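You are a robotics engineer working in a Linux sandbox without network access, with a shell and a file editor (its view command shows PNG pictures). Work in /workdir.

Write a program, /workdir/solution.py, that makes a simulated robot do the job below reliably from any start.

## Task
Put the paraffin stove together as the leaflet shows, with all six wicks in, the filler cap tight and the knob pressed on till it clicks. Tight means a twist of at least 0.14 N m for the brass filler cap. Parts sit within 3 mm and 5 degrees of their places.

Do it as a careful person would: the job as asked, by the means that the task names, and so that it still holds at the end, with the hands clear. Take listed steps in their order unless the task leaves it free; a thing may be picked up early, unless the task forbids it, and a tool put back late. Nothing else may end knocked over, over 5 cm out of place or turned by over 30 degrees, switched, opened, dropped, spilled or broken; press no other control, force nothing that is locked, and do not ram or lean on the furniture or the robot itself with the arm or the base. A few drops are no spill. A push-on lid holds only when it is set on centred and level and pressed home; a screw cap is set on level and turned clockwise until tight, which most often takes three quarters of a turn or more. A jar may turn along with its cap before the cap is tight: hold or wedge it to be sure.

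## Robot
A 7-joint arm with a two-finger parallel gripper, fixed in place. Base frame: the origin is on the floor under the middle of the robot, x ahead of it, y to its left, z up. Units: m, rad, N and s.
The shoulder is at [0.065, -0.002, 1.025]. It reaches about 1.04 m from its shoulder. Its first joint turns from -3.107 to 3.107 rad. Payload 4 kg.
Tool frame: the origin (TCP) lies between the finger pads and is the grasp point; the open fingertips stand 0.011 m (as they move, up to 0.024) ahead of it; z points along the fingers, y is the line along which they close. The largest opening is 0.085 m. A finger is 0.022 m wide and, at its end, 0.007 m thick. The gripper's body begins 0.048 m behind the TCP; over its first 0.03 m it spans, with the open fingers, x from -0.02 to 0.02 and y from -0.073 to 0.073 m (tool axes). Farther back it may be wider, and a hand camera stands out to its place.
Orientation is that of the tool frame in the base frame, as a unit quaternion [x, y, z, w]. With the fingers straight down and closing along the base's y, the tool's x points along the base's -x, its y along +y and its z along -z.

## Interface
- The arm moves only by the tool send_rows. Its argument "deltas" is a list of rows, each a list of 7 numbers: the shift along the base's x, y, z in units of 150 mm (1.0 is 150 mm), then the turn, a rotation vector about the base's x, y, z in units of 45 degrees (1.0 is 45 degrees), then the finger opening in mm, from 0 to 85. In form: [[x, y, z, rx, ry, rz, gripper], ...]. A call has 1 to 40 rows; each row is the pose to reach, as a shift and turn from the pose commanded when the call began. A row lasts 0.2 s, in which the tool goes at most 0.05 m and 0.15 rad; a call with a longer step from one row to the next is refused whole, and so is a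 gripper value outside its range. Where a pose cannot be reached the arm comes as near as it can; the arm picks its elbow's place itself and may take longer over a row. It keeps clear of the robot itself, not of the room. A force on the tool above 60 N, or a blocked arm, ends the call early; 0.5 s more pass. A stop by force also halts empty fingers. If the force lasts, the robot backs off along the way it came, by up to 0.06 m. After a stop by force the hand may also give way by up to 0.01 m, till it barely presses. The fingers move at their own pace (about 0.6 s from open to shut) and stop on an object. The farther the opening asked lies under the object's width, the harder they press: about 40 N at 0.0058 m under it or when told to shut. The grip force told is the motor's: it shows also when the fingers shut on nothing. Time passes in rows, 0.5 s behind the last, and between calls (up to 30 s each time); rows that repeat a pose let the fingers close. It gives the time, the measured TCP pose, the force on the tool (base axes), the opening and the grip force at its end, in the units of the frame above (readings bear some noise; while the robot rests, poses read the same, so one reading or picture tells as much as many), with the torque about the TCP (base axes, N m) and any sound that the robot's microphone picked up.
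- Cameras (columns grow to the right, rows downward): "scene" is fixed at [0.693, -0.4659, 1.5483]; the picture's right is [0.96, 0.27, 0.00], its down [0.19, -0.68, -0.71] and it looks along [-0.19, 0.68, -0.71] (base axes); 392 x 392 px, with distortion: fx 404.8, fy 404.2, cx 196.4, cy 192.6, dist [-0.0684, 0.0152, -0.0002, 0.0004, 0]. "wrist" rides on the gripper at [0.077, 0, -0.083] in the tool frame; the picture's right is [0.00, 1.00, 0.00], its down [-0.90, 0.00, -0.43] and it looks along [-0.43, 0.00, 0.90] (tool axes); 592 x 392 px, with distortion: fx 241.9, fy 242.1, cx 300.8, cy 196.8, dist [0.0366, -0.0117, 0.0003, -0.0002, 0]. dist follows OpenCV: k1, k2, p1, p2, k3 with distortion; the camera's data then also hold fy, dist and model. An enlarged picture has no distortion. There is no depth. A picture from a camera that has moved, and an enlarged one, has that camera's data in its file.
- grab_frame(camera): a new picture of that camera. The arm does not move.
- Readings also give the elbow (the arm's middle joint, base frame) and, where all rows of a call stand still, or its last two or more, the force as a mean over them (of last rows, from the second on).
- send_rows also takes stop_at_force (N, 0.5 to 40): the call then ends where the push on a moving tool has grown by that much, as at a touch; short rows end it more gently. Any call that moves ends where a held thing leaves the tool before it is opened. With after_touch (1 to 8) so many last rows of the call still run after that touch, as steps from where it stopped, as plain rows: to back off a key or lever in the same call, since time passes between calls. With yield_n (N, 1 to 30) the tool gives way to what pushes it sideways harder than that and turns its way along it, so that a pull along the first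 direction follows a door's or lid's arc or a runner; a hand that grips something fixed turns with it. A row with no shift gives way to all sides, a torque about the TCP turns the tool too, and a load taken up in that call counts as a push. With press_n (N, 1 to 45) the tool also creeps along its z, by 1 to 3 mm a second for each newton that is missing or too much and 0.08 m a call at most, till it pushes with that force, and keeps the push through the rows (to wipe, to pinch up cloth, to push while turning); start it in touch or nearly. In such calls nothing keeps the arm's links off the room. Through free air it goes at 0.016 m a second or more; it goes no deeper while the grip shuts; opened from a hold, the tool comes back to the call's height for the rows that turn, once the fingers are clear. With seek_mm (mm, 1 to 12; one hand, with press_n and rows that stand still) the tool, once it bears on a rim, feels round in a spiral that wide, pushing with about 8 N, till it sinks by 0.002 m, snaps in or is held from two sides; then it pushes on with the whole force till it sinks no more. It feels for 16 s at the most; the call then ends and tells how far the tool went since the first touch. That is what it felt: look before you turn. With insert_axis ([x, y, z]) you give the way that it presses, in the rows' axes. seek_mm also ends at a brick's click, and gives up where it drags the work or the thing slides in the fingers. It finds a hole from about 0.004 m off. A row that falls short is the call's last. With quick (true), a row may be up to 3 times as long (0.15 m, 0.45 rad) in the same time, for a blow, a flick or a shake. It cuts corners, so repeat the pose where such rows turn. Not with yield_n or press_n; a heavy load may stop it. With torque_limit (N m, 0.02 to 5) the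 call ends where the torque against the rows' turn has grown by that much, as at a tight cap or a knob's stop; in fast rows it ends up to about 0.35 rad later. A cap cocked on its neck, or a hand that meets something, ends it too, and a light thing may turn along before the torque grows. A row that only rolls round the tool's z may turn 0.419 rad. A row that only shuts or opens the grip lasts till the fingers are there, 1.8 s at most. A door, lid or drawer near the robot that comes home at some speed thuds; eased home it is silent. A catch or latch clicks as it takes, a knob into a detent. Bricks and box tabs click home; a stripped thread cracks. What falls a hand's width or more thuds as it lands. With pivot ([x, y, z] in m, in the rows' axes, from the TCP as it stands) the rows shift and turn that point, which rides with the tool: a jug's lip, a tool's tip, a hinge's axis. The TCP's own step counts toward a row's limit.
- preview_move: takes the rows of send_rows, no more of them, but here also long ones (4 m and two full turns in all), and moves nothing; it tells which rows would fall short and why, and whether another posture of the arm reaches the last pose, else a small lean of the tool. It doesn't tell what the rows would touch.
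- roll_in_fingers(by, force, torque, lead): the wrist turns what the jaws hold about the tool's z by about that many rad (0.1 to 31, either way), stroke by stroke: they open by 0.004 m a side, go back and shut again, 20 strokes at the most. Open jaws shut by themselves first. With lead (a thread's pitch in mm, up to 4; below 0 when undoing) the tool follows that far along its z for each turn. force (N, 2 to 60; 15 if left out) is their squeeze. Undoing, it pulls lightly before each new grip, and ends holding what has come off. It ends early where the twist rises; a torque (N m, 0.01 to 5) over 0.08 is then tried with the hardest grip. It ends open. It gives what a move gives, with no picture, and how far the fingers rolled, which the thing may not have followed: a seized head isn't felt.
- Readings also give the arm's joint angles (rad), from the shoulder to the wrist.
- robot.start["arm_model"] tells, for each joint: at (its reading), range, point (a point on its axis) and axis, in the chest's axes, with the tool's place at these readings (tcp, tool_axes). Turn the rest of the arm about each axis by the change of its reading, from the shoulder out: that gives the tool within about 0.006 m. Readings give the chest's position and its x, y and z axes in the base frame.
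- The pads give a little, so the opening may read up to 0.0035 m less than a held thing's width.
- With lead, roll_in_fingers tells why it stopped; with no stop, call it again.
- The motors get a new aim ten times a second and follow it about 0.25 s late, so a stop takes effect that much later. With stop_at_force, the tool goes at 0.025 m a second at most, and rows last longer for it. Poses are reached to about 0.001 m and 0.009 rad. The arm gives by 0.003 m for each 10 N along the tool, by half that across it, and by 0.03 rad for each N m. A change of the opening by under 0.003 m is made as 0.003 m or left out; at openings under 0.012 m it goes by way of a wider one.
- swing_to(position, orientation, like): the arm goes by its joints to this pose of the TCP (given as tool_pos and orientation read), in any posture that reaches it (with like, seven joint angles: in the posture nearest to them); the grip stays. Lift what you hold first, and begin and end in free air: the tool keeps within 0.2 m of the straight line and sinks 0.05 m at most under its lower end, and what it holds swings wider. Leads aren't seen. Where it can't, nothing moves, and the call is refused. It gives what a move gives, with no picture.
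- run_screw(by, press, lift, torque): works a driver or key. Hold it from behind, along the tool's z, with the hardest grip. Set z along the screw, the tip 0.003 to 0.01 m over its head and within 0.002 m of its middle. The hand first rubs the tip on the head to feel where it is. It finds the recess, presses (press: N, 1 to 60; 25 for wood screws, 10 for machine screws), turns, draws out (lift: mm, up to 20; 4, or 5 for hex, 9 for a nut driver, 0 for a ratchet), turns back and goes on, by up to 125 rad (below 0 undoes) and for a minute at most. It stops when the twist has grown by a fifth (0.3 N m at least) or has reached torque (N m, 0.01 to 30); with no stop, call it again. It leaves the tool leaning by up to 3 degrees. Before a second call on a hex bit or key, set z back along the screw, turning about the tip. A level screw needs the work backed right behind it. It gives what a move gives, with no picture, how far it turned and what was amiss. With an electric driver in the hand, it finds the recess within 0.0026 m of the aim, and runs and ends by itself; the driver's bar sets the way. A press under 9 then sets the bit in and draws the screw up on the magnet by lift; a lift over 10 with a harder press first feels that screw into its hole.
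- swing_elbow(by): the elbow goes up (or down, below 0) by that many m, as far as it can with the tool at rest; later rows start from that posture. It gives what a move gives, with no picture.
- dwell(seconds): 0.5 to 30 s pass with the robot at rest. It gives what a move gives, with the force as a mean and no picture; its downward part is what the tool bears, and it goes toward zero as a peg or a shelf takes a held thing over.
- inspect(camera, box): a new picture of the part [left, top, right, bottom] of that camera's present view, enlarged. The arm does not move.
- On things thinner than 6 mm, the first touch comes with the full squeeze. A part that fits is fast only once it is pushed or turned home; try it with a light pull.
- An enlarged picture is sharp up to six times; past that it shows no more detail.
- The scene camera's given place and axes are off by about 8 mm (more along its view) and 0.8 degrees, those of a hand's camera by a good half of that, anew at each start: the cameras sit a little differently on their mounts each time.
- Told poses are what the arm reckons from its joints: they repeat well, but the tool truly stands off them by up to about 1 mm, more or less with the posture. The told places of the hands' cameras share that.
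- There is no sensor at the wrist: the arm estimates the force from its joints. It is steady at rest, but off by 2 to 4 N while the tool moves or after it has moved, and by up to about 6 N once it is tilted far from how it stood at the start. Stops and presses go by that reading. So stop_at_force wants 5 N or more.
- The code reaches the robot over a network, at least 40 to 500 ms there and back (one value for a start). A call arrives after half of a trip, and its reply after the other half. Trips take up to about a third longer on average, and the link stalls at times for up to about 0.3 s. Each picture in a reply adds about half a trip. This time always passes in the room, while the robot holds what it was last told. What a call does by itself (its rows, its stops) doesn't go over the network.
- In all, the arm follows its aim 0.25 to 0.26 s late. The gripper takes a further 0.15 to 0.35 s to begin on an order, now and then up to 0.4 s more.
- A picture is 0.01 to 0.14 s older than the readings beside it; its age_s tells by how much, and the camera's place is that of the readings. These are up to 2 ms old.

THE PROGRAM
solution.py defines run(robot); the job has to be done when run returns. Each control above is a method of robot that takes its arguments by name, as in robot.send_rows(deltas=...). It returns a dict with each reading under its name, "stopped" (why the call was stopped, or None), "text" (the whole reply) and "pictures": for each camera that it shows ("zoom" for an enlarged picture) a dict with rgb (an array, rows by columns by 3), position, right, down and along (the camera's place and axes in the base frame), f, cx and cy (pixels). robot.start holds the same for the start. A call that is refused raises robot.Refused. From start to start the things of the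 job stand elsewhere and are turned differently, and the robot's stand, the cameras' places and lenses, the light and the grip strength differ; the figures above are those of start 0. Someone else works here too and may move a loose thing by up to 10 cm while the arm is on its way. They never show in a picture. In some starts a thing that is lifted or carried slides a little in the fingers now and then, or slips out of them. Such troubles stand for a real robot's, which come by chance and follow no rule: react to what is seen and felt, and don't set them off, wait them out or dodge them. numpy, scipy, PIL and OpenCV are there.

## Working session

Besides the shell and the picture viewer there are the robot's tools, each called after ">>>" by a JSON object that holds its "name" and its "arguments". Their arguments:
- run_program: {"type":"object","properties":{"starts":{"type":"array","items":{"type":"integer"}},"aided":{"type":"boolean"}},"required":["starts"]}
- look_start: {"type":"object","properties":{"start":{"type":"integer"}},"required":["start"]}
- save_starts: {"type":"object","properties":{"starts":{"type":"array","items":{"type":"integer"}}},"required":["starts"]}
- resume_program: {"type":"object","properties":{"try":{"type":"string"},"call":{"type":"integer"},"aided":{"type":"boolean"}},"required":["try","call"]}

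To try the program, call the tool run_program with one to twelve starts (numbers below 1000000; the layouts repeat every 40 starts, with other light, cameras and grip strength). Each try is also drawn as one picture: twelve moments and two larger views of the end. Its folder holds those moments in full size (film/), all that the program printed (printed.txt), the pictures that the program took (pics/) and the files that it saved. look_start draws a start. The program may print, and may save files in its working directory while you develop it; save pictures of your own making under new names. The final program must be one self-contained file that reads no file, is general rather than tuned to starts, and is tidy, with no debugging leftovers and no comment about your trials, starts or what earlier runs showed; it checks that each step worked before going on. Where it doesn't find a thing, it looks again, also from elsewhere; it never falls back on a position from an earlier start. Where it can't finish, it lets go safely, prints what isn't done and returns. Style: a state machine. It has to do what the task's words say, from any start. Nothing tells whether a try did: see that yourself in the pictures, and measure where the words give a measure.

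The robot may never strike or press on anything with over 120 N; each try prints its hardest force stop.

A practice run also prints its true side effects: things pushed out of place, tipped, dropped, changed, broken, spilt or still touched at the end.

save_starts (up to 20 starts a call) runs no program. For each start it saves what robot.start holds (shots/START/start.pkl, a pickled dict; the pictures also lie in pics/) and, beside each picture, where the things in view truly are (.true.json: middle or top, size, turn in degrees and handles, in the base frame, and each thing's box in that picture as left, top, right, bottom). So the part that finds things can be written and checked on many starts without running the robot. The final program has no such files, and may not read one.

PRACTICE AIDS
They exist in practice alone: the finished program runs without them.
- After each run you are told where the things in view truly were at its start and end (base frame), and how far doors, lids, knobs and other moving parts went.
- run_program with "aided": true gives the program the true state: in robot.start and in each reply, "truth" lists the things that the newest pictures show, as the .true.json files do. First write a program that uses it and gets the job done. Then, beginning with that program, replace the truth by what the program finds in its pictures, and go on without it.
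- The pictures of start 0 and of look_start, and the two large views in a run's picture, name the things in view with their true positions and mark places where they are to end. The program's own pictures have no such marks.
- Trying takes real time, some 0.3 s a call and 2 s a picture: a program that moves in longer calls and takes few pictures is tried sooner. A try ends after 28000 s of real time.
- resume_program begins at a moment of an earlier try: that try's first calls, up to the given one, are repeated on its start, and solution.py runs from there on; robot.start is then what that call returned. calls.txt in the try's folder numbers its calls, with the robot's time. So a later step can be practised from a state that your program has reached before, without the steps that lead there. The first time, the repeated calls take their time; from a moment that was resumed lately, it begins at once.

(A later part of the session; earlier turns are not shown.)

```bash
cd /workdir; cat src/a_head.py src/b_geom.py src/c_shapes.py
```

```text
"""Puts the paraffin stove together in the leaflet's order.

Every part has a model of its edges and colours. The wrist camera finds the parts with these models, measures each
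one again just before it is gripped and once more in the hand, and checks it on its seat. A state machine takes one
part after the other through find, pick, carry, seat, fasten and check.

Poses are 4 x 4 matrices in the base frame. Lengths are in metres, those in the tables of shapes in millimetres.
"""
import re
from collections import namedtuple
from functools import cached_property
from itertools import product

import cv2
import numpy as np
from scipy import ndimage
from scipy.spatial.transform import Rotation

MM = 0.001
DEG = np.pi / 180
UP = np.array([0.0, 0.0, 1.0])
SHOULDER = np.array([0.065, -0.002, 1.025])


# ---------------------------------------------------------------- geometry

def norm(v):
    return np.linalg.norm(v, axis=-1)


def unit(v):
    v = np.asarray(v, float)
    return v / np.maximum(norm(v), 1e-12)[..., None]


def wrap(angle, period=2 * np.pi):
    return (angle + period / 2) % period - period / 2


def compass(angle):
    """Level unit vectors at these angles from the x axis."""
    return np.stack([np.cos(angle), np.sin(angle), np.zeros_like(angle, float)], -1)


def bearing(v):
    return float(np.arctan2(v[1], v[0]))


def angle_between(a, b):
    return float(np.arctan2(norm(np.cross(a, b)), np.dot(a, b)))


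def flat_distance(a, b):
    return float(np.hypot(a[0] - b[0], a[1] - b[1]))


def at_height(point, z):
    return np.array([point[0], point[1], z], float)


def frame(origin=(0, 0, 0), rotvec=(0, 0, 0)):
    pose = np.eye(4)
    pose[:3, :3] = cv2.Rodrigues(np.array(rotvec, float))[0]
    pose[:3, 3] = origin
    return pose


def frames(shifts, rotvecs=None):
    poses = np.tile(np.eye(4), (len(shifts), 1, 1))
    poses[:, :3, 3] = shifts
    if rotvecs is not None:
        poses[:, :3, :3] = Rotation.from_rotvec(rotvecs).as_matrix()
    return poses


def spin(angle):
    return frame(rotvec=UP * angle)


def origin(pose):
    return pose[:3, 3].copy()


def axis(pose):
    return pose[:3, 2].copy()


def yaw(pose):
    return bearing(pose[:3, 0])


def rotvec_of(pose):
    return Rotation.from_matrix(pose[:3, :3]).as_rotvec()


def inverse(pose):
    return np.linalg.inv(pose)


def apply(pose, points):
    return np.asarray(points) @ pose[:3, :3].T + pose[:3, 3]


def moved(pose, shift):
    pose = pose.copy()
    pose[:3, 3] += shift
    return pose


def turned(pose, rotvec, pivot):
    return frame(pivot, rotvec) @ frame(-np.asarray(pivot)) @ pose


def swing(a, b):
    """The rotation vector of the shortest turn from direction a to direction b."""
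    return unit(np.cross(a, b)) * angle_between(a, b)


def grid(half, step, u=(1, 0, 0), v=(0, 1, 0)):
    """Shifts that fill a square in the plane of u and v."""
    ticks = np.arange(-round(half / step), round(half / step) + 1) * step
    return (ticks[:, None, None] * np.array(u) + ticks[None, :, None] * np.array(v)).reshape(-1, 3)


def tilt_of(pose):
    return angle_between(axis(pose), UP)


def hand_down(point, heading, pitch=0.0):
    """The tool at a point, fingers down, its camera toward heading; pitch swings the fingers to the camera's side."""
    return frame(point, UP * heading) @ frame(rotvec=(np.pi, 0, 0)) @ frame(rotvec=(0, pitch, 0))


def heading_of(tool):
    return bearing(tool[:3, 1]) + np.pi / 2


def pitch_of(tool):
    return float(np.arctan2(tool[2, 0], -tool[2, 2]))


def azimuth_of(point):
    return bearing(point - SHOULDER)


def rod_coordinates(points, rods):
    """For each point and each rod: the distance along the rod's axis from its foot, and the offset from the axis."""
    offset = np.asarray(points)[..., None, :] - rods[:, 0:3]
    along = (offset * rods[:, 3:6]).sum(-1)
    return along, offset - along[..., None] * rods[:, 3:6]


def place_rods(pose, rods):
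    """Rods are hollow cylinders, one to a row: foot (3), direction (3), length, inner radius, outer radius."""
    return np.hstack([apply(pose, rods[:, 0:3]), rods[:, 3:6] @ pose[:3, :3].T, rods[:, 6:]])


def rod_distances(points, rods):
    """How far each point is from each rod; below zero inside it."""
    along, offset = rod_coordinates(points, rods)
    radius = norm(offset)
    across = np.maximum(radius - rods[:, 8], np.where(rods[:, 7] > 0, rods[:, 7] - radius, -1))
    beyond = np.maximum(-along, along - rods[:, 6])
    return np.hypot(np.maximum(across, 0), np.maximum(beyond, 0)) + np.minimum(np.maximum(across, beyond), 0)


def columns_over(rods):
    """Upright columns that cover these rods, one to a row: x, y, radius, top."""
    columns = []
    for rod in rods:
        slant = norm(rod[3:5])
        lower, upper = sorted([rod[0:3], rod[0:3] + rod[3:6] * rod[6]], key=lambda end: end[2])
        for x, y, z in np.linspace(upper, lower, round(slant * rod[6] / max(rod[8], 8 * MM)) + 1):
            columns.append([x, y, rod[8], z + rod[8] * slant])
    return np.reshape(columns, (-1, 4))


def behind_rods(points, eye, rods):
    """Whether the line from each point to the eye runs through one of the rods."""
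    along, offset = rod_coordinates(points, rods)
    eye_along, eye_offset = rod_coordinates(eye, rods)
    rise, run = eye_along - along + 1e-12, eye_offset - offset
    ends = np.stack([-along / rise, (rods[:, 6] - along) / rise])
    first, last = np.maximum(ends.min(0), 0), np.minimum(ends.max(0), 1)
    speed = (run * run).sum(-1) + 1e-12
    nearest = -(offset * run).sum(-1) / speed
    miss = (offset * offset).sum(-1) - nearest ** 2 * speed

    def share_within(radius):
        half = np.sqrt(np.maximum(radius ** 2 - miss, 0) / speed)
        return np.maximum(np.minimum(last, nearest + half) - np.maximum(first, nearest - half), 0)

    inside = share_within(rods[:, 8] - 0.2 * MM) - share_within(rods[:, 7])
    return (inside * norm(eye - points)[:, None] > 1.5 * MM).any(1)


def behind_boxes(points, eye, boxes):
    """Whether the line from each point to the eye runs through one of the boxes, given as pairs of corners."""
    ends = (boxes - points[:, None, None]) / (eye - points + 1e-12)[:, None, None]
    return (np.maximum(ends.min(2).max(-1), 0) < np.minimum(ends.max(2).min(-1), 1)).any(1)


# ---------------------------------------------------------------- what the things look like

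COLOURS = {
    "red": lambda r, g, b: (r > 2.2 * g + 8) & (r > 2.2 * b + 8),
    "brass": lambda r, g, b: (r > 1.15 * g) & (r < 2.2 * g) & (r > 2.4 * b + 8),
    "green": lambda r, g, b: (g > 1.45 * r + 3) & (g > 1.15 * b),
    "wood": lambda r, g, b: (r > 1.02 * g) & (g > 1.15 * b) & (r < 4 * b) & (r > 90),
    "white": lambda r, g, b: (b > 0.72 * r) & (r > 0.97 * b) & (r > 140),
    "pale": lambda r, g, b: (b > 0.5 * r) & (r > 0.97 * b) & (g < 1.15 * r) & (r > 55),
    "black": lambda r, g, b: (r < 55) & (g < 45) & (b < 45) & (g < 1.3 * r + 4),
    "dull": lambda r, g, b: (r < 2 * b + 5) & (b < r + 2) & (g < 1.05 * r + 2) & (g > 0.7 * r) & (r > 20) & (r < 170),
    "grey": lambda r, g, b: (r < 1.5 * b + 10) & (b < 1.4 * r + 10) & (g < 1.25 * r + 8) & (g > 0.7 * r - 8),
}
COLOURS.update({"not " + name: lambda r, g, b, test=COLOURS[name]: ~test(r, g, b) for name in ("red", "brass", "wood")})
EDGE_BINS = 8

# An edge's cue is the mix of red, green and blue that is stronger inside the edge than outside it.
ANY, LIGHT, RED, GREEN = np.zeros(3), unit([1, 1, 1]), np.array([1, 0, 0]), np.array([0, 1, 0])
REDDER, GREENER, WARMER = unit([1, -1, 0]), unit([-1, 1, 0]), unit([1, 0, -1])


def circle(count):
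    return compass((np.arange(count) + 0.5) * 2 * np.pi / count)


def marks_round(radius):
    """The directions in which a circle of this radius (mm) is sampled."""
    return circle(int(np.clip(8 * np.sqrt(radius), 12, 60)))


def layer_of(colour):
    return EDGE_BINS + list(COLOURS).index(colour)


class Shape:
    """The edges, colours and solids of a rigid thing. Its z runs up its axis from its foot."""

    def __init__(self, dark=False):
        self.dark = dark                    # whether only its outline shows
        self.edges = np.zeros((0, 12))      # point, tangent, outward direction, cue
        self.sides = np.zeros((0, 5))       # radius, height, cue of points on the outline of a round side
        self.paints = np.zeros((0, 4))      # point, layer of its colour
        self.halos = []                     # radius, layer of a colour that shows all round the thing
        self.rods = np.zeros((0, 9))
        self._surfaces = {}

    def _add_edges(self, points, tangents, outward, cue):
        rows = np.hstack(np.broadcast_arrays(points * MM, tangents, outward, cue))
        self.edges = np.vstack([self.edges, rows])
        return self

    def rim(self, radius, z, cue=ANY, at=0):
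        out = marks_round(radius)
        return self._add_edges(at + out * radius + UP * z, np.cross(UP, out), out, cue)

    def line(self, a, b, outward):
        along = np.subtract(b, a)
        return self._add_edges(np.linspace(a, b, int(norm(along) / 7) + 2), unit(along), unit(outward), ANY)

    def side(self, radius, bottom, top, cue=ANY):
        heights = np.linspace(bottom, top, int(1.5 * np.sqrt(top - bottom)) + 1)
        self.sides = np.vstack([self.sides] + [[radius * MM, z * MM, *cue] for z in heights])
        return self

    def dab(self, colour, *points):
        self.paints = np.vstack([self.paints, np.c_[np.multiply(points, MM), np.full(len(points), layer_of(colour))]])
        return self

    def paint(self, colour, radius, *heights, at=0):
        return self.dab(colour, *[at + out * radius + UP * z for z in heights for out in marks_round(radius)[::2]])

    def halo(self, colour, radius):
        self.halos.append((radius * MM, layer_of(colour)))
        return self

    def rod(self, a, b, inner, outer):
        along = np.subtract(b, a)
        row = [*np.multiply(a, MM), *unit(along), norm(along) * MM, inner * MM, outer * MM]
        self.rods = np.vstack([self.rods, row])
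        return self

    def tube(self, inner, outer, bottom, top, at=0):
        return self.rod(at + UP * bottom, at + UP * top, inner, outer)

    def include(self, other, pose):
        """Adds the rims, colours and solids of another shape at a pose."""
        turn = pose[:3, :3].T
        edges = other.edges
        self.edges = np.vstack([self.edges, np.c_[apply(pose, edges[:, 0:3]), edges[:, 3:6] @ turn,
                                                  edges[:, 6:9] @ turn, edges[:, 9:12]]])
        self.paints = np.vstack([self.paints, np.c_[apply(pose, other.paints[:, :3]), other.paints[:, 3]]])
        self.rods = np.vstack([self.rods, place_rods(pose, other.rods)])

    def edges_from(self, eye):
        """All edges as they appear from a point in the shape's own frame."""
        rows = [self.edges]
        radius, z, cue = self.sides[:, 0:1], self.sides[:, 1:2], self.sides[:, 2:]
        aside = np.arccos(np.minimum(radius[:, 0] / max(norm(eye[:2]), 1e-6), 1))
        for sign in (-1, 1):
            out = compass(bearing(eye) + sign * aside)
            rows.append(np.hstack(np.broadcast_arrays(out * radius + UP * z, UP, out, cue))[aside > 0.5])
        return np.vstack(rows)

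    def halos_from(self, eye):
        """The colour marks round the shape as it appears from a point in its own frame."""
        ring = apply(frame(rotvec=swing(UP, eye - self.middle)), circle(24))
        marks = [np.c_[self.middle + ring * radius, np.full(len(ring), layer)] for radius, layer in self.halos]
        return np.reshape(marks, (-1, 4))

    def surface(self, spacing):
        """Points on the sides and ends of the solids, at most this far apart."""
        if spacing not in self._surfaces:
            points = []
            for rod in self.rods:
                length, inner, outer = rod[6:9]
                rings = [(outer, z) for z in np.linspace(0, length, int(length / spacing) + 2)]
                rings += product(np.arange(outer - spacing, inner, -spacing), (0, length))
                own = [circle(int(2 * np.pi * radius / spacing) + 6) * radius + UP * z for radius, z in rings]
                points.append(apply(frame(rod[0:3], swing(UP, rod[3:6])), np.vstack(own)))
            self._surfaces[spacing] = np.vstack(points)
        return self._surfaces[spacing]

    def underside(self, pose, spacing):
        """The lowest points of the shape at a pose, about this far apart."""
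        points = apply(pose, self.surface(spacing))
        points = points[points[:, 2].argsort()]
        return points[np.unique(np.round(points[:, :2] / spacing) @ (1000, 1), return_index=True)[1]]

    def flipped(self, pose):
        """The pose turned end for end."""
        return pose @ turned(np.eye(4), (np.pi, 0, 0), self.middle)

    def apart(self, pose, other):
        """How far any point of the shape has to go from one pose to the other."""
        return norm(apply(pose, self.skin) - apply(other, self.skin)).max()

    @property
    def skin(self):
        return self.surface(30 * MM)

    @cached_property
    def middle(self):
        return (self.skin.min(0) + self.skin.max(0)) / 2

    @cached_property
    def extent(self):
        return norm(self.skin - self.middle).max()


DECK = 85
TUBES = [33 * compass(angle * DEG) for angle in range(0, 360, 60)]
SOCKETS = [82 * compass(angle * DEG) for angle in (90, 210, 330)]
NECK = 84 * compass(-90 * DEG)
SPINDLE = 84 * compass(30 * DEG)
RACK_HOLES = [np.array([x, y, 5.0]) for x in range(-84, 85, 42) for y in (-22, 22)]


def tank_shape():
    shape = Shape().tube(0, 104, 0, 48).tube(0, 95, 48, 56).tube(0, 78, 56, 60)
    shape.tube(0, 24.5, 56, DECK).tube(0, 16.4, DECK, 92).tube(41.1, 61.5, 56, DECK).tube(47.7, 52.4, DECK, 92)
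    shape.tube(0, 3, 56, 99, SPINDLE).tube(0, 7, 56, 87, SPINDLE).tube(0, 11, 56, 100, NECK)
    shape.rim(16.4, 92).rim(41.1, DECK, -LIGHT).rim(52.4, 92).rim(61.5, DECK, REDDER)
    shape.rim(104.1, 48, GREENER).rim(8.7, 100, -RED, NECK).rim(11, 100, RED, NECK)
    shape.paint("green", 72, 62).paint("green", 92, 57).paint("brass", 10, 100, at=NECK)
    for at in TUBES:
        shape.rim(8.56, DECK, RED, at).tube(5.3, 8.56, 56, DECK, at)
    for at in SOCKETS:
        shape.rim(7.96, DECK, -GREEN, at).rim(10.6, DECK, GREEN, at).tube(6.3, 10.6, 56, DECK, at)
    return shape


def rack_shape():
    shape = Shape()
    for sign in (-1, 1):
        shape.line((-98, 40 * sign, 22), (98, 40 * sign, 22), (0, sign, 0))
        shape.line((100.5 * sign, -38, 22), (100.5 * sign, 38, 22), (sign, 0, 0))
        for y in (7.5 * sign, 22 * sign, 29 * sign):
            shape.rod((-100, y, 11), (100, y, 11), 0, 11)
    for x, y in product(range(-63, 64, 42), (-28, 0, 28)):
        shape.dab("wood", (x, y, 22))
    for x, y in [*product((-80, -30, 30, 80), (-53, 53)), *product((-113, 113), (-20, 20))]:
        shape.dab("not wood", (x, y, 0))
    return shape


def knob_shape():
    shape = Shape().tube(0, 13.9, 0, 16.5).tube(0, 12.4, 16.5, 18)
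    shape.rim(13.9, 16.5, RED).rim(13.9, 0, REDDER).rim(4, 0, -RED).side(14.2, 2, 15, REDDER)
    return shape.paint("red", 10, 0, 18).paint("red", 4, 18).paint("red", 14, 8).halo("not red", 19.5)


def cap_shape():
    shape = Shape().tube(0, 15.8, 0, 15.8).tube(0, 14.8, 15.8, 17)
    shape.rim(16, 16, RED).rim(15.8, -0.5, WARMER).rim(12, 0, -RED).side(16, 2, 14, WARMER)
    shape.paint("brass", 12, 17).paint("brass", 5, 17).paint("brass", 16, 8).paint("brass", 14.5, 0)
    return shape.halo("not brass", 21)


def wick_shape():
    shape = Shape().tube(0, 5, 3, 52).tube(0, 4, 0, 54)
    shape.rim(4, 54.2).rim(4.95, 16.6).rim(5, 3.8).side(4.75, 19, 51).side(4.85, 5, 15)
    return shape.paint("pale", 2.5, 54).paint("pale", 5, 28, 38, 48).paint("brass", 5, 5, 9, 13)


def inner_shape():
    shape = Shape().tube(0, 23, 0, 59).tube(0, 22, 59, 60)
    shape.rim(21.9, 60.2).rim(23, 58).rim(22.9, 0).rim(20, 0).side(23, 4, 56)
    return shape.paint("dull", 17, 60).paint("dull", 8, 60).paint("dull", 23, 20, 40)


def outer_shape():
    shape = Shape().tube(41.5, 44.4, 0, 70)
    shape.rim(41.5, 70).rim(44.4, 70).rim(41.5, 0).rim(44.4, 0).side(44.4, 4, 66)
    return shape.paint("grey", 43, 0, 70)


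def chimney_shape():
    shape = Shape().tube(56.1, 59, 0, 95)
    shape.rim(56.1, 95, -GREEN).rim(59, 95).rim(56.1, 0, -GREENER).rim(59, 0, GREENER).side(59, 4, 91, GREENER)
    return shape.paint("green", 57.5, 0, 95).paint("green", 59, 45).paint("green", 56, 45)


def leg_shape():
    shape = Shape().tube(0, 6, 0, 132).tube(0, 9, 132, 135).tube(0, 4, 135, 139).tube(0, 2, 139, 147)
    shape.rim(8.9, 135).rim(8.9, 132).rim(4.1, 135.4).rim(1, 147).rim(6, 1.8).side(5.95, 4, 66).side(5.95, 70, 128)
    for z in range(137, 147):
        shape.side(np.interp(z, (139, 147), (4, 1)), z, z)
    return shape.paint("grey", 6.5, 135).paint("grey", 6, 110)


def ring_shape():
    shape = Shape(dark=True).tube(61.9, 76, 0, 4).tube(88, 104.8, 0, 4).tube(101.4, 104.8, 4, 16.6)
    shape.rim(61.9, 0, LIGHT).rim(61.9, 4, LIGHT).rim(104.8, 16.6, -LIGHT).rim(104.8, 0, -LIGHT)
    for at in SOCKETS:
        shape.rim(4.3, 2, LIGHT, at)
    return shape.paint("black", 70, 0, 4).paint("black", 95, 0, 4)


def pan_shape():
    shape = Shape().tube(52.7, 60, 0, 8.5).tube(52.7, 71, 8.5, 10.6)
    shape.rim(52.7, 10.6).rim(71, 10.6).paint("grey", 62, 10.6)
    for quarter in range(4):
        along, across = compass(quarter * 90 * DEG), compass((quarter + 1) * 90 * DEG)
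        shape.rod(UP * 28.5, UP * 28.5 + along * 71, 0, 2.5).rod(UP * 20, UP * 20 + along * 71, 0, 2.5)
        for out in (across, -across):
            shape.line(along * 8 + out * 2.5 + UP * 31, along * 68 + out * 2.5 + UP * 31, out)
    return shape


# A way to hold a part. The pads close on the point contact (mm), where the part is width (mm) thick. They close along
# the shape's y, and the angle between the fingers and the part's axis lies within leans; or, rolled, along its axis.
# The hand may come slewed (a rotation vector) where the closing jaws turn the part into line. Angles are in degrees.
Hold = namedtuple("Hold", "leans contact width cost slew roll", defaults=(0, (0, 0, 0), 0))


def by_the_sides(leans, width, *heights):
    return [Hold(leans, (0, 0, z), width, 0.5 * rank) for rank, z in enumerate(heights)]


def by_the_ends(length):
    return [Hold((0, 0), (0, 0, length / 2), length, 1, roll=roll) for roll in (90, -90)]


def by_the_wall(leans, radius, z, width, cant=0):
    return [Hold(leans, (0, side * radius, z), width, 0.3 * cant, (-side * cant, 0, 0)) for side in (1, -1)]


class Kind:
    """A kind of thing and how it is handled.

    symmetry: the turn (degrees) about its axis after which it looks the same; 0 if it is round.
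    lean: the angle (degrees) between the fingers and its axis that suits it best.
    grip_turn: its holds are as good after any turn about its axis by a multiple of this angle (degrees).
    tilts: the angles (degrees) between its axis and the vertical at which it rests on a bare table.
    reversible: whether its two ends are alike.
    """

    def __init__(self, name, shape, holds=(), symmetry=0, lean=10, grip_turn=15, tilts=(0, 90, 180), reversible=False):
        self.name, self.shape, self.holds, self.tilts, self.reversible = name, shape, holds, tilts, reversible
        self.symmetry, self.lean, self.grip_turn = symmetry * DEG, lean * DEG, grip_turn * DEG


TANK = Kind("tank", tank_shape(), symmetry=360, tilts=[0])
RACK = Kind("rack", rack_shape(), symmetry=180, tilts=[0])
KNOB = Kind("knob", knob_shape(),
            by_the_sides((0, 120), 27.5, 11) + by_the_sides((125, 180), 27.5, 7) + by_the_ends(18))
CAP = Kind("filler cap", cap_shape(),
           by_the_sides((0, 120), 31.6, 10.5) + by_the_sides((125, 180), 31.6, 6.5) + by_the_ends(17))
WICK = Kind("wick", wick_shape(), lean=15,
            holds=[*by_the_sides((0, 30), 10, 48), *by_the_sides((35, 130), 10, 42, 50, 28, 8),
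                   *by_the_sides((135, 180), 10, 8), *by_the_ends(54)])
INNER = Kind("inner sleeve", inner_shape(), lean=15,
             holds=[*by_the_sides((0, 30), 45, 46), *by_the_sides((35, 130), 45, 40, 52, 14),
                    *by_the_sides((135, 180), 45, 16), *by_the_ends(60)])
OUTER = Kind("outer sleeve", outer_shape(), by_the_wall((0, 20), 43, 61, 4) + by_the_wall((25, 50), 43, 59, 4),
             tilts=(0, 90), reversible=True)
CHIMNEY = Kind("chimney", chimney_shape(), by_the_wall((0, 50), 57.5, 84, 2.5), tilts=(0, 90), reversible=True)
LEG = Kind("leg", leg_shape(), lean=15, tilts=(0, 88.7),
           holds=by_the_sides((0, 25), 17.7, 128) + by_the_sides((40, 140), 12, 105, 75, 45, 12))
RING = Kind("top ring", ring_shape(), symmetry=120, lean=0, tilts=[0],
            holds=[*by_the_wall((5, 10), 103.1, 14.4, 2.5),
                   *(hold for cant in (0, 8, 16) for hold in by_the_wall((0, 0), 103.1, 12.5, 2.5, cant))])
PAN = Kind("pan support", pan_shape(), symmetry=90, lean=25, grip_turn=90, tilts=[0],
           holds=[Hold((0, 50), (-out, 0, 20), 6, 0.1 * abs(slew) + 0.03 * (out - 24), (0, 0, slew))
                  for out in (24, 36) for slew in (0, -12, 12, -22, 22)])

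# seat: where the part's foot comes to rest (mm, tank's frame). entry: its foot's height where it meets its guide.
# drop: from how far over its seat it slides home by itself. sink: how far it goes down when it is made fast.
Step = namedtuple("Step", "kind seat entry drop sink", defaults=(0, 0))
STEPS = [
    Step(KNOB, SPINDLE + UP * 89.4, 99, sink=1.1),
    Step(CAP, NECK + UP * 92, 100, sink=4),
    *[Step(WICK, TUBES[k] + UP * 55, 85, drop=21) for k in (1, 2, 0, 3, 5, 4)],
    Step(INNER, UP * DECK, 109),
    Step(OUTER, UP * DECK, 109),
    Step(CHIMNEY, UP * DECK, 106),
    *[Step(LEG, at + UP * 55, 85, drop=14) for at in SOCKETS],
    Step(RING, UP * 190, 202),
    Step(PAN, UP * 185.5, 195),
]
```

```bash
cd /workdir; cat src/d_view.py
```

```text
# ---------------------------------------------------------------- pictures

def fingertip(width):
    """How far the fingertips stand ahead of the TCP at this opening."""
    return np.sqrt(0.0575 ** 2 - (width / 2 - 0.0057) ** 2) - 0.033


def finger_boxes(width):
    """Boxes in the tool frame round what the wrist camera sees of the hand."""
    tip, half = fingertip(width), width / 2
    links = [[[-0.014, max(half - 0.008, 0.003), -0.1], [0.014, half + out * MM, tip - back * MM]]
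             for out, back in ((16, 38), (33, 44), (40, 51), (47, 59), (56, 66))]
    one_side = np.array([
        [[-0.012, half - 0.0005, tip - 0.040], [0.012, half + 0.008, tip + 0.001]],
        [[-0.008, half, tip - 0.040], [0.008, half + 0.015, tip - 0.004]],
        [[-0.030, 0.0, -0.1], [0.030, 0.04, -0.066]], *links])
    return np.vstack([one_side, one_side * [1, -1, 1]])


def between_pads(points, width):
    """Which of these points in the tool frame lie between the finger pads."""
    return (abs(points - UP * (fingertip(width) - 0.019)) < (0.011, width / 2 + 0.002, 0.018)).all(-1)


# Points on edges in a shape's frame and in the camera's, with their normals in the picture, their cues, and how much
# of their length shows.
Edges = namedtuple("Edges", "points local normals cues weights")


class Mount:
    """Where a camera truly sits, seen from where the robot tells that it sits."""

    def __init__(self):
        self.offset = np.eye(4)


class View:
    """A picture, with its camera and the hand that shows in it."""

    def __init__(self, picture, mount, tool=None, width=None):
        self.rgb = picture["rgb"]
        self.focal, self.centre = picture["f"], np.array([picture["cx"], picture["cy"]])
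        self.size = np.array(self.rgb.shape[1::-1])
        self.told = frame(picture["position"])
        u, _, vt = np.linalg.svd(np.transpose([picture["right"], picture["down"], picture["along"]]))
        self.told[:3, :3] = u @ vt
        self.mount, self.tool, self.width = mount, tool, width
        self._layers = {}

    @property
    def camera(self):
        return self.told @ self.mount.offset

    @cached_property
    def smooth(self):
        return cv2.GaussianBlur(self.rgb.astype(np.float32), (0, 0), 1.1)

    @cached_property
    def _edges(self):
        """The picture's edge pixels, and the direction across each in units of a bin."""
        tone = np.sqrt(self.smooth + 10) * 250
        dx, dy = cv2.Sobel(tone, -1, 1, 0), cv2.Sobel(tone, -1, 0, 1)
        xx, xy, yy = (dx * dx).sum(2), (dx * dy).sum(2), (dy * dy).sum(2)
        strength = np.sqrt(xx + yy)
        across = np.arctan2(2 * xy, xx - yy) / 2
        floor = np.clip(np.percentile(strength, 25), 30, 150)
        slope = [np.clip(strength * part(across), -32000, 32000).astype(np.int16) for part in (np.cos, np.sin)]
        return cv2.Canny(*slope, 2.5 * floor, 5 * floor, L2gradient=True) > 0, across * EDGE_BINS / np.pi

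    def region_of(self, seeds):
        """The smooth patches of the picture in which these points lie."""
        tone = np.log(cv2.GaussianBlur(self.smooth, (0, 0), 0.8) + 25)
        slope = norm(np.dstack([cv2.Sobel(tone, -1, 1, 0), cv2.Sobel(tone, -1, 0, 1)])) / 8
        smooth = cv2.erode((slope < 0.035).astype(np.uint8), np.ones((3, 3)))
        labels = cv2.connectedComponents(smooth, connectivity=4)[1]
        pixels = self.project(seeds)
        columns, rows = pixels[self.holds(pixels)].astype(int).T
        votes = np.bincount(labels[rows, columns], minlength=labels.max() + 1)
        votes[0] = 0
        return cv2.dilate((votes >= 4)[labels].astype(np.uint8), np.ones((5, 5))) > 0

    def layer(self, index):
        """Each pixel's distance from the nearest edge of one direction, or from the nearest pixel of one colour."""
        if index not in self._layers:
            if index < EDGE_BINS:
                edges, across = self._edges
                marked = edges & (abs(wrap(across - index, EDGE_BINS)) < 0.85)
            else:
                marked = list(COLOURS.values())[index - EDGE_BINS](*cv2.split(self.smooth))
            self._layers[index] = np.minimum(cv2.distanceTransform((~marked).astype(np.uint8), cv2.DIST_L2, 3), 999)
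        return self._layers[index]

    def pixels(self, local):
        """Where points given in the camera's frame fall in the picture."""
        return local[..., :2] / np.maximum(local[..., 2:], 1e-3) * self.focal + self.centre

    def project(self, points):
        return self.pixels(apply(inverse(self.camera), points))

    def holds(self, pixels, margin=2):
        return ((pixels >= margin) & (pixels < self.size - 1 - margin)).all(-1)

    def looks(self, colour, points):
        """Which of these points show in that colour."""
        pixels = self.project(points)
        columns, rows = np.clip(pixels, 0, self.size - 1).astype(int).T
        return self.holds(pixels) & COLOURS[colour](*self.smooth[rows, columns].T)

    def brightness(self, points):
        """How bright those of these points show that are in view."""
        pixels = self.project(points[self.unhidden(points, NO_RODS)])
        columns, rows = pixels[self.holds(pixels)].astype(int).T
        return self.smooth[rows, columns].sum(1)

    def on_plane(self, pixels, z):
        """The points at height z that these pixels show."""
        rays = np.c_[(pixels - self.centre) / self.focal, np.ones(len(pixels))] @ self.camera[:3, :3].T
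        return origin(self.camera) + rays * (z - self.camera[2, 3]) / np.minimum(rays[:, 2:], -1e-3)

    def unhidden(self, points, rods):
        """Which points neither the hand nor one of these solids hides."""
        eye = origin(self.camera)
        hidden = behind_rods(points, eye, rods)
        if self.tool is not None:
            to_tool = inverse(self.tool)
            hidden |= behind_boxes(apply(to_tool, points), apply(to_tool, eye), finger_boxes(self.width))
        return ~hidden

    def edges_of(self, shape, pose, blockers):
        """The edges of a shape that are not hidden."""
        eye = apply(inverse(pose), origin(self.camera))
        edges = shape.edges_from(eye)
        edges = edges[~behind_rods(edges[:, 0:3] + shape.dark * (edges[:, 0:3] - eye), eye, shape.rods)]
        edges = edges[self.unhidden(apply(pose, edges[:, 0:3]), blockers)]
        to_camera = inverse(self.camera) @ pose
        local = apply(to_camera, edges[:, 0:3])
        sight_plane = np.cross(unit(local), edges[:, 3:6] @ to_camera[:3, :3].T)
        sight_plane *= np.sign((sight_plane * (edges[:, 6:9] @ to_camera[:3, :3].T)).sum(1) + 1e-12)[:, None]
        return Edges(edges[:, 0:3], local, unit(sight_plane[:, :2]), edges[:, 9:12], norm(sight_plane))

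    def paints_of(self, shape, pose, blockers):
        """The colour marks of a shape that are neither hidden nor in the fingers' shade: their points and layers."""
        paints = np.vstack([shape.paints, shape.halos_from(apply(inverse(pose), origin(self.camera)))])
        seen = self.unhidden(apply(pose, paints[:, :3]), np.vstack([place_rods(pose, shape.rods), blockers]))
        seen &= ~between_pads(apply(inverse(self.tool) @ pose, paints[:, :3]), min(self.width, 0.012))
        return paints[seen, :3], paints[seen, 3].astype(int)

    def agreement(self, points, layers, weights, poses, tolerance):
        """For each pose of these marks: the weight of those that agree with the picture, and of those in it."""
        hits, counts = np.zeros(len(poses)), np.zeros(len(poses))
        to_camera = np.tensordot(inverse(self.camera)[:3], poses.T, (1, 1)).astype(np.float32)
        points, weights = np.c_[points, np.ones(len(points))].astype(np.float32), weights.astype(np.float32)
        for index in np.unique(layers):
            (x, y, z), weight = points[layers == index] @ to_camera, weights[layers == index]
            scale = np.float32(self.focal) / np.maximum(z, 1e-3)
            u, v = x * scale + np.float32(self.centre[0]), y * scale + np.float32(self.centre[1])
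            distance = cv2.remap(self.layer(index), u, v, cv2.INTER_NEAREST, borderValue=-1)
            limit = np.float32(tolerance) * scale * (1 if index < EDGE_BINS else 0.5) + 1.2
            inside = distance >= 0
            hits += weight @ (np.maximum(1 - (distance / limit) ** 2, 0) * inside)
            counts += weight @ inside
        return np.array([hits, counts])

    def find_edges(self, pixels, normals, cues, reach):
        """Looks along each normal, up to reach pixels either way, for an edge: its offset, and a weight."""
        steps = np.arange(-np.ceil(reach) - 1, np.ceil(reach) + 1.1, 0.5)
        line = (pixels[:, None] + steps[:, None] * normals[:, None]).astype(np.float32)
        colours = cv2.remap(self.smooth, line[..., 0], line[..., 1], cv2.INTER_LINEAR)
        fall = (colours[:, :-4] - colours[:, 4:]) / 2
        strength = np.where(cues.any(1)[:, None], (fall * cues[:, None]).sum(2), norm(fall) * 0.8)
        before, here, after = strength[:, :-2], strength[:, 1:-1], strength[:, 2:]
        steps = steps[3:-3]
        peaks = (here >= before) & (here > after) & (here > 1.2)
        merit = np.sqrt(np.maximum(here, 0)) * peaks * np.exp(-0.7 * (steps / reach) ** 2)
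        best = np.arange(len(pixels)), merit.argmax(1)
        bend = np.minimum(before[best] - 2 * here[best] + after[best], -1e-6)
        offsets = steps[best[1]] + 0.25 * (before[best] - after[best]) / bend * peaks[best]
        inside = self.holds(line[:, 0]) & self.holds(line[:, -1])
        return offsets, peaks[best] * inside * np.minimum(here[best] / 5, 1)


# ---------------------------------------------------------------- finding shapes in pictures

NO_RODS = np.zeros((0, 9))
NO_SHIFT = np.zeros((1, 3))
CELL = 0.09
PLAY_UNITS = np.repeat([MM, DEG], 3)
SCATTER = np.vstack([np.zeros(6), np.random.default_rng(0).uniform(-1, 1, (6000, 6))])


class Match(namedtuple("Match", "score size pose")):
    """A pose of a shape, the share of its edges and colours that the pictures confirm, and how much of it shows."""

    @property
    def merit(self):
        return (self.score - 0.1) * self.size

    def beats(self, other):
        """Whether it explains the pictures clearly better than a match that is likelier in itself."""
        return self.merit > 1.2 * other.merit + 5 and self.score > other.score + 0.15


NO_MATCH = Match(0, 0, None)


def best_of(matches):
    return max(matches, key=lambda found: found.merit, default=NO_MATCH)


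def clearest(matches):
    return max(matches, key=lambda found: found.score, default=NO_MATCH)


def match_among(views, shape, pose, trials, tolerance, blockers):
    """The best of these trial poses, which all lie near a pose."""
    edge, paint = np.zeros((2, len(trials))), np.zeros((2, len(trials)))
    middles = trials[:, :3, :3] @ shape.middle + trials[:, :3, 3]
    box = np.array(list(product(*zip(middles.min(0) - shape.extent, middles.max(0) + shape.extent))))
    for view in views:
        corners = view.project(box)
        if (corners.max(0) < 0).any() or (corners.min(0) > view.size).any():
            continue
        edges = view.edges_of(shape, pose, blockers)
        bins = np.round(np.arctan2(*edges.normals.T[::-1]) * EDGE_BINS / np.pi).astype(int) % EDGE_BINS
        edge += view.agreement(edges.points, bins, edges.weights, trials, tolerance)
        points, layers = view.paints_of(shape, pose, blockers)
        paint += view.agreement(points, layers, np.ones(len(layers)), trials, tolerance)
    few = 0.06 * (len(shape.edges) + 2 * len(shape.sides))
    scores = edge[0] / (edge[1] + few) * (paint[0] + 1) / (paint[1] + 1.5)
    best = scores.argmax()
    return Match(scores[best], edge[1, best], trials[best])


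def match(views, shape, pose, shifts=NO_SHIFT, tolerance=0.7 * MM, blockers=NO_RODS):
    """Tries a shape at each shift from a pose and gives the best."""
    trials = np.tile(pose, (len(shifts), 1, 1))
    trials[:, :3, 3] += shifts
    return match_among(views, shape, pose, trials, tolerance, blockers)


def best_match(views, shape, poses, shifts=NO_SHIFT, tolerance=0.7 * MM, blockers=NO_RODS):
    return best_of(match(views, shape, pose, shifts, tolerance, blockers) for pose in poses)


def hunt(views, shape, pose, spans, pivot, blockers=NO_RODS):
    """Closes in on a pose that is off by up to three shifts (mm) and three turns (degrees) in the frame pivot."""
    spans, on_pivot = spans * PLAY_UNITS, inverse(pivot) @ pose
    levers = np.r_[1, 1, 1, norm(np.cross(np.eye(3)[:, None], apply(on_pivot, shape.skin))).max(1)]
    sizes = MM * 1.15 ** np.arange(30)
    while True:
        counts = np.maximum(2 * spans * levers / sizes[:, None], 1).prod(1)
        size = sizes[np.argmax(counts < len(SCATTER) / 2)]
        offsets = SCATTER[:int(4 * counts[0]) + 20] * spans
        trials = frames(offsets[:, :3], offsets[:, 3:])
        found = match_among(views, shape, pivot @ on_pivot, pivot @ trials @ on_pivot, max(0.8 * size, MM), blockers)
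        if size == sizes[0]:
            return found
        on_pivot = inverse(pivot) @ found.pose
        spans = np.minimum(spans, np.maximum(spans / 2, size / levers)) * 0.9


def sight(view, shape, pose, reach, blockers):
    """Pairs a shape's edge points with edges in a picture, each given as a plane through the camera."""
    edges = view.edges_of(shape, pose, blockers)
    points, local, normals, cues, weights = (part[view.holds(view.pixels(edges.local))] for part in edges)
    if not len(points):
        return view, points, local, weights
    pixels, pixel_size = view.pixels(local), np.median(local[:, 2]) / view.focal
    offsets, strengths = view.find_edges(pixels, normals, cues, max(reach / pixel_size, 1.5))
    rays = (pixels + offsets[:, None] * normals - view.centre) / view.focal
    planes = unit(np.c_[normals, -(normals * rays).sum(1)])
    return view, points, planes, weights * strengths / (0.4 * MM + pixel_size) ** 2


def fit(views, shape, pose, play, pivot=None, blockers=NO_RODS, reaches=(1.5, 1, 0.6, 0.5), apparent=None):
    """Moves a shape till its edges lie on those in the pictures.

    play tells how far the pose may be off: three shifts (mm) and three turns (degrees) in the frame pivot.
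    reaches tell how far (mm) edges are looked for in each round. Given the pose at which the shape appears in each
    single view, the camera's mount is fitted too.
    """
    pivot = pose if pivot is None else pivot
    mount = views[0].mount
    play = np.r_[play, (4, 4, 8, 0.6, 0.6, 0.6) if apparent else np.zeros(6)] * np.tile(PLAY_UNITS, 2)
    change = np.r_[np.zeros(6), origin(mount.offset), rotvec_of(mount.offset)]
    fitted = pose
    for number, reach in enumerate(np.multiply(reaches, MM)):
        apart = apparent and number == 0
        sights = [sight(view, shape, apparent[k] if apart else fitted, reach, blockers) for k, view in enumerate(views)]
        for softness in (30, 10, 3, 1, 1, 1) if apart else (1, 1, 1, 1):
            matrix, vector = np.eye(12), -change / np.maximum(play, 1e-9) * (play > 0)
            for view, points, planes, weights in sights:
                to_camera = inverse(view.camera)
                local = apply(to_camera @ fitted, points)
                errors = (local * planes).sum(1)
                pivot_planes = planes @ (to_camera @ pivot)[:3, :3]
                levers = apply(inverse(pivot) @ fitted, points) - change[:3]
                slopes = play * np.c_[pivot_planes, np.cross(levers, pivot_planes), -planes, -np.cross(local, planes)]
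                weighted = slopes.T * (weights / (1 + (3 * errors / reach / softness) ** 2))
                matrix, vector = matrix + weighted @ slopes, vector - weighted @ errors
            change += play * np.linalg.solve(matrix, vector)
            fitted = pivot @ frame(change[0:3], change[3:6]) @ inverse(pivot) @ pose
            if apparent:
                mount.offset = frame(change[6:9], change[9:12])
    return match(views, shape, fitted, blockers=blockers)


def scan(views, shape, stances, cells, step, count, ground=None, blockers=NO_RODS):
    """Tries a shape in each stance all over these cells, resting on the ground. Gives the best matches that differ."""
    found, best, square = [], [], grid(CELL / 2, step)
    for stance in stances:
        underside = shape.underside(stance, 1.6 * step) if ground else None
        for cell in cells:
            pose = moved(stance, cell)
            shifts = ground.rests(underside + cell, pose, shape, square, step) if ground else square
            if len(shifts):
                usual = shifts.mean(0)
                found.append(match(views, shape, moved(pose, usual), shifts - usual, step * 0.7, blockers))
    for candidate in sorted(found, key=lambda other: -other.merit):
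        if len(best) < count and all(shape.apart(candidate.pose, other.pose) > 5 * step for other in best):
            best.append(candidate)
    return best


def settle(views, shape, pose, reach, turn=0.0, blockers=NO_RODS):
    """Fits a thing that rests as in this pose, but may stand up to reach away and be turned up to turn."""
    step = max(reach / 12, 0.8 * MM)
    poses = [turned(pose, UP * angle, apply(pose, shape.middle)) for angle in np.arange(-turn, turn + 1e-6, 2 * DEG)]
    rough = best_match(views, shape, poses, grid(reach, step), max(step, 1.2 * MM), blockers).pose
    play = (3, 3, 0.3, 0, 0, 2 if turn else 0)
    stayed, shifted = (fit(views, shape, start, play, frame(apply(start, shape.middle)), blockers)
                       for start in (pose, rough))
    return stayed if stayed.score > shifted.score - 0.02 else shifted


def polish(views, shape, pose, step, spins, blockers):
    """Fits a thing in all its freedoms, from a pose that is off by a step or two and by any of these spins."""
    cube = np.array(list(product((-1, -0.5, 0, 0.5, 1), repeat=3)))
    pose = best_match(views, shape, [pose @ spin(angle) for angle in spins], cube * step, step * 0.7, blockers).pose
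    for size in (step, 0.6 * step, 0.35 * step):
        turns = grid(1, 1) * size / shape.extent * 1.3
        poses = [pose @ turned(np.eye(4), turn, shape.middle) for turn in turns]
        pose = best_match(views, shape, poses, cube * size * 1.5, max(size * 0.7, MM), blockers).pose
    play = (2, 2, 2, 4, 4, 3 if len(spins) > 1 else 0)
    return fit(views, shape, pose, play, pose @ frame(shape.middle), blockers)
```

```bash
cd /workdir; cat src/e_arm.py
```

```text
# ---------------------------------------------------------------- the arm

UPPER_ARM, FOREARM, WRIST_TO_TCP = 0.4208, 0.3143, 0.31
LONGEST_REACH = 0.72    # from the shoulder to the middle of the wrist
MOST_BEND = 2.0         # between the forearm and the fingers
EASY_JOINTS = np.array([0.0, 0.1, 0.0, 1.4, 0.0, 1.4, 0.0])
ROW_TURN = 0.13
GRIP_DEPTH = 8 * MM     # from the point that is gripped to the fingertips


class Trouble(Exception):
    """A step did not go as planned."""


class Slipped(Trouble):
    """The part has left the fingers."""


class FellShort(Trouble):
    """The arm cannot take a pose from its present posture."""


def wrist_of(tool):
    """The middle of the wrist, from the shoulder."""
    return origin(tool) - WRIST_TO_TCP * axis(tool) - SHOULDER


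def forearm_to(wrist):
    """The direction of the forearm with the elbow up."""
    stretch = norm(wrist)
    droop = np.arccos(np.clip((FOREARM ** 2 + stretch ** 2 - UPPER_ARM ** 2) / (2 * FOREARM * stretch), -1, 1))
    return apply(frame(rotvec=compass(bearing(wrist) + np.pi / 2) * droop), wrist / stretch)


def lean_of(tool):
    """The turn that takes the fingers from straight down to where they point."""
    return swing(-UP, axis(tool))


def twist_of(tool):
    """How far the hand is turned about its fingers, from having its camera on the side away from the robot."""
    return wrap(heading_of(frame(rotvec=-lean_of(tool)) @ tool) - azimuth_of(origin(tool)))


def strain(tool):
    """How awkward a tool pose is for the arm; infinite unless it is reached with the elbow up and the hand dipped."""
    wrist = wrist_of(tool)
    stretch = norm(wrist)
    if not 0.27 < stretch < LONGEST_REACH:
        return np.inf
    forearm, twist = forearm_to(wrist), twist_of(tool)
    bend, hinge = angle_between(forearm, axis(tool)), np.cross(forearm, axis(tool))
    dip = hinge @ compass(bearing(wrist) + np.pi / 2)
    roll = abs(twist + wrap(np.arctan2(hinge @ tool[:3, 0], -hinge @ tool[:3, 1]) - twist))
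    if bend > MOST_BEND or dip < 0.1 or max(roll, abs(twist)) > 2.8:
        return np.inf
    return (max(stretch - 0.68, 0) * 25 + max(bend - 1.7, 0) * 3 + max(0.4 - dip, 0) * 4
            + 0.15 * roll + max(roll - 2.1, 0) * 2)


def within_reach(tool, pivot=(0, 0, 0)):
    """Leans a tool pose toward the robot, about a point in the tool's frame, as far as the arm needs to reach it."""
    side = compass(azimuth_of(origin(tool)) - np.pi / 2)
    for angle in np.arange(0, 45, 2) * DEG:
        leaning = turned(tool, side * angle, apply(tool, pivot)) if angle else tool
        wrist, share = wrist_of(leaning), 0.97 if angle else 1
        if norm(wrist) < LONGEST_REACH * share and angle_between(forearm_to(wrist), axis(leaning)) < MOST_BEND * share:
            return leaning
    return tool


def drawn_back(tool, distance):
    return moved(tool, -axis(tool) * distance)


def hand_balls(width):
    """Balls (centre in the tool frame, radius) that fill the hand at this opening."""
    tip, half = fingertip(width) / MM, width / 2 / MM
    finger = [(x, half + 3.5, tip - back, 3.8) for x in (-7.5, 0, 7.5) for back in (3.5, 10, 17, 25, 33)]
    finger += [(0, half + 7.5, tip - back, 6) for back in (13, 21, 29, 37)]
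    finger += [(x, half + 7, tip - 50, 10) for x in (-9, 9)] + [(x, half / 2 + 11, -55, 10) for x in (-9, 9)]
    finger += [(0, half + 20, tip - 50, 10), (0, 38 + 0.6 * half, -50, 10), (0, 52 + 0.25 * half, -70, 12)]
    finger += [(0, 20, -75, 25), (70, 25, -168, 22)]
    body = [(0, 0, z, 47) for z in (-118, -160, -210, -260, -310)]
    body += [(84, 0, -94, 19), (57, 0, -105, 9), (-48, 0, -95, 24)]
    return np.vstack([finger, np.multiply(finger, (1, -1, 1, 1)), body]) * MM


def place_balls(pose, balls):
    return np.c_[apply(pose, balls[:, :3]), balls[:, 3]]


def blend(a, b, shares):
    """Poses between two tool poses. The hand turns the way that does not wind up its wrist."""
    azimuths = azimuth_of(origin(a)), azimuth_of(origin(b))
    start, end = (np.r_[origin(tool), apply(spin(-azimuth), lean_of(tool)), twist_of(tool), azimuth]
                  for tool, azimuth in zip((a, b), azimuths))
    change = end - start
    change[7] = wrap(change[7])
    if abs(wrap(change[6])) < 0.5:
        change[6] = wrap(change[6])
    return [frame(values[0:3], UP * values[7]) @ frame(rotvec=values[3:6]) @ hand_down((0, 0, 0), values[6])
            for values in start + np.outer(shares, change)]


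def turn_along(poses):
    return sum(norm(rotvec_of(inverse(a) @ b)) for a, b in zip(poses, poses[1:]))


class Arm:
    """The robot's controls and cameras, in poses of the base frame."""

    def __init__(self, robot):
        self.robot = robot
        self.sounds = []
        self.holding = False
        self._read(robot.start)
        self.opening = min(self.width, 0.085)
        self.mount = Mount()
        self.finder = View(robot.start["pictures"]["wrist"], self.mount)
        self.camera_in_tool = inverse(self.tool) @ self.finder.told

    def _read(self, reply):
        self.tool = self.aim = frame(reply["tool_pos"], Rotation.from_quat(reply["orientation"]).as_rotvec())
        self.force, self.width = np.array(reply["wrist_force"]), reply["gripper_width"]
        self.joints = np.array(reply["joint angles"])
        self.sounds.append(str(reply.get("heard") or ""))
        if self.holding and (self.width < 0.6 * MM or "left the tool" in (reply["stopped"] or "")):
            self.holding = False
            raise Slipped("the part has left the fingers")
        return reply

    def has_heard(self, word):
        return any(word in sound for sound in self.sounds)

    def _send(self, poses, **options):
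        """Sends one row for each pose. Gives the reason if the robot stopped, and the number of rows that it tried."""
        rows = [[*(origin(pose) - origin(self.aim)) / 0.15, *rotvec_of(pose @ inverse(self.aim)) / (np.pi / 4),
                 self.opening / MM] for pose in poses]
        reply = self._read(self.robot.send_rows(deltas=np.array(rows).tolist(), **options))
        short = re.search(r"out of reach\D*(\d+)", reply["text"])
        tried = int(short[1]) if short else len(poses)
        if short and not reply["stopped"]:
            self.aim = poses[tried - 1]
        return reply["stopped"], tried

    def follow(self, waypoints, step, leeway, **options):
        """Goes through these poses, falling short by leeway at most. Gives the reason if the robot stopped."""
        poses = []
        for a, b in zip([self.aim, *waypoints], waypoints):
            turn = turn_along(blend(a, b, np.linspace(0, 1, 5)))
            count = int(max(norm(origin(b) - origin(a)) / step, turn / ROW_TURN)) + 1
            poses += blend(a, b, np.arange(1, count + 1) / count)
        while poses:
            batch = poses[:38 if turn_along(poses[:38]) < 2.7 else 20]
            stopped, tried = self._send(batch + batch[-1:] * (len(batch) == len(poses)), **options)
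            if stopped:
                return stopped
            if norm(origin(self.aim) - origin(self.tool)) + 0.1 * turn_along([self.aim, self.tool]) > leeway:
                raise FellShort("the arm fell short")
            poses = poses[tried:]
        return None

    def move(self, *waypoints, step=0.045, leeway=0.025):
        stopped = self.follow(waypoints, step, leeway)
        if stopped:
            raise Trouble(stopped)

    def travel(self, way, step=0.045):
        """Goes a long way through free air, and lifts the elbow if it has swung aside."""
        self.move(*way, step=step)
        if abs(self.joints[2]) > 0.4:
            self._read(self.robot.swing_elbow(by=0.3))

    def feel(self, pose, limit=6):
        """Goes gently to a pose and stops at a touch. Tells whether there was one.

        The force is only an estimate, so a stop far from the pose counts once a firmer push has got no farther.
        """
        left = np.inf
        for extra in (0, 4, 4, 4):
            if not self.follow([pose], 4 * MM, 5 * MM, stop_at_force=limit + extra):
                return False
            before, left = left, norm(origin(pose) - origin(self.tool))
            if left < 3 * MM or left > before - 1.5 * MM:
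                break
        return True

    def rise(self, height):
        self.move(within_reach(moved(self.tool, UP * height)), step=0.01, leeway=np.inf)

    def nudge(self, shift):
        """Shifts the aim a little and waits, so that the force read is the one at rest."""
        self._send([moved(self.aim, shift)] * 2)

    def set_opening(self, opening):
        self.holding, self.opening = False, opening
        self._send([self.aim])

    def swing_to(self, pose, like=None):
        """Goes to a pose by the joints, ending near these angles, or else with the elbow up and the wrist unwound."""
        like = np.r_[azimuth_of(origin(pose)), EASY_JOINTS[1:6], twist_of(pose)] if like is None else like
        self._read(self.robot.swing_to(position=origin(pose).tolist(), like=like.tolist(),
                                       orientation=Rotation.from_matrix(pose[:3, :3]).as_quat().tolist()))

    def tool_at(self, joints):
        """The tool's pose at these joint angles."""
        model, pose = self.robot.start["arm_model"], frame(self.robot.start["chest position"])
        for point, direction, change in zip(model["point"], model["axis"], joints - model["at"]):
            pose = pose @ turned(np.eye(4), unit(direction) * change, point)
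        return pose @ frame(model["tcp"], Rotation.from_matrix(np.transpose(model["tool_axes"])).as_rotvec())

    def unwind(self):
        """Lifts the wrist high and then takes the easiest posture, in swings so short that their way is known."""
        easy = np.r_[azimuth_of(origin(self.tool)), EASY_JOINTS[1:]]
        for goal in (np.where([0, 1, 0, 1, 0, 0, 0], easy, self.joints), easy):
            count = int(abs(goal - self.joints).max() / 0.5) + 1
            for joints in np.linspace(self.joints, goal, count + 1)[1:]:
                self.swing_to(self.tool_at(joints), joints)

    def screw(self, turns, torque, lead):
        """Turns what lies between the fingers clockwise. Tells whether the twist rose to the torque."""
        reply = self._read(self.robot.roll_in_fingers(by=2 * np.pi * turns, force=20, torque=torque, lead=lead))
        self.opening = min(self.width, 0.085)
        return "torque" in (reply["stopped"] or "")

    def photo(self, points=None, margin=0.0):
        """A wrist picture, enlarged to these points and a margin round them."""
        size = self.finder.size
        low, high = np.zeros(2), size
        if points is not None:
            local = apply(inverse(self.tool @ self.camera_in_tool @ self.mount.offset), points)
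            pixels = np.clip(self.finder.pixels(local), 0, size)
            middle = (pixels.min(0) + pixels.max(0)) / 2
            half = np.ptp(pixels, axis=0) * 0.52 + margin * self.finder.focal / max(np.median(local[:, 2]), 0.05)
            half = size * np.clip((half / size).max(), 1 / 11, 1 / 2)
            middle = np.clip(middle, half, size - half)
            low, high = middle - half, middle + half
        reply = self.robot.inspect(camera="wrist", box=np.r_[low, high].round().astype(int).tolist())
        return View(reply["pictures"]["zoom"], self.mount, self.tool, self.width)

    def scene(self):
        return View(self.robot.grab_frame(camera="scene")["pictures"]["scene"], Mount())
```

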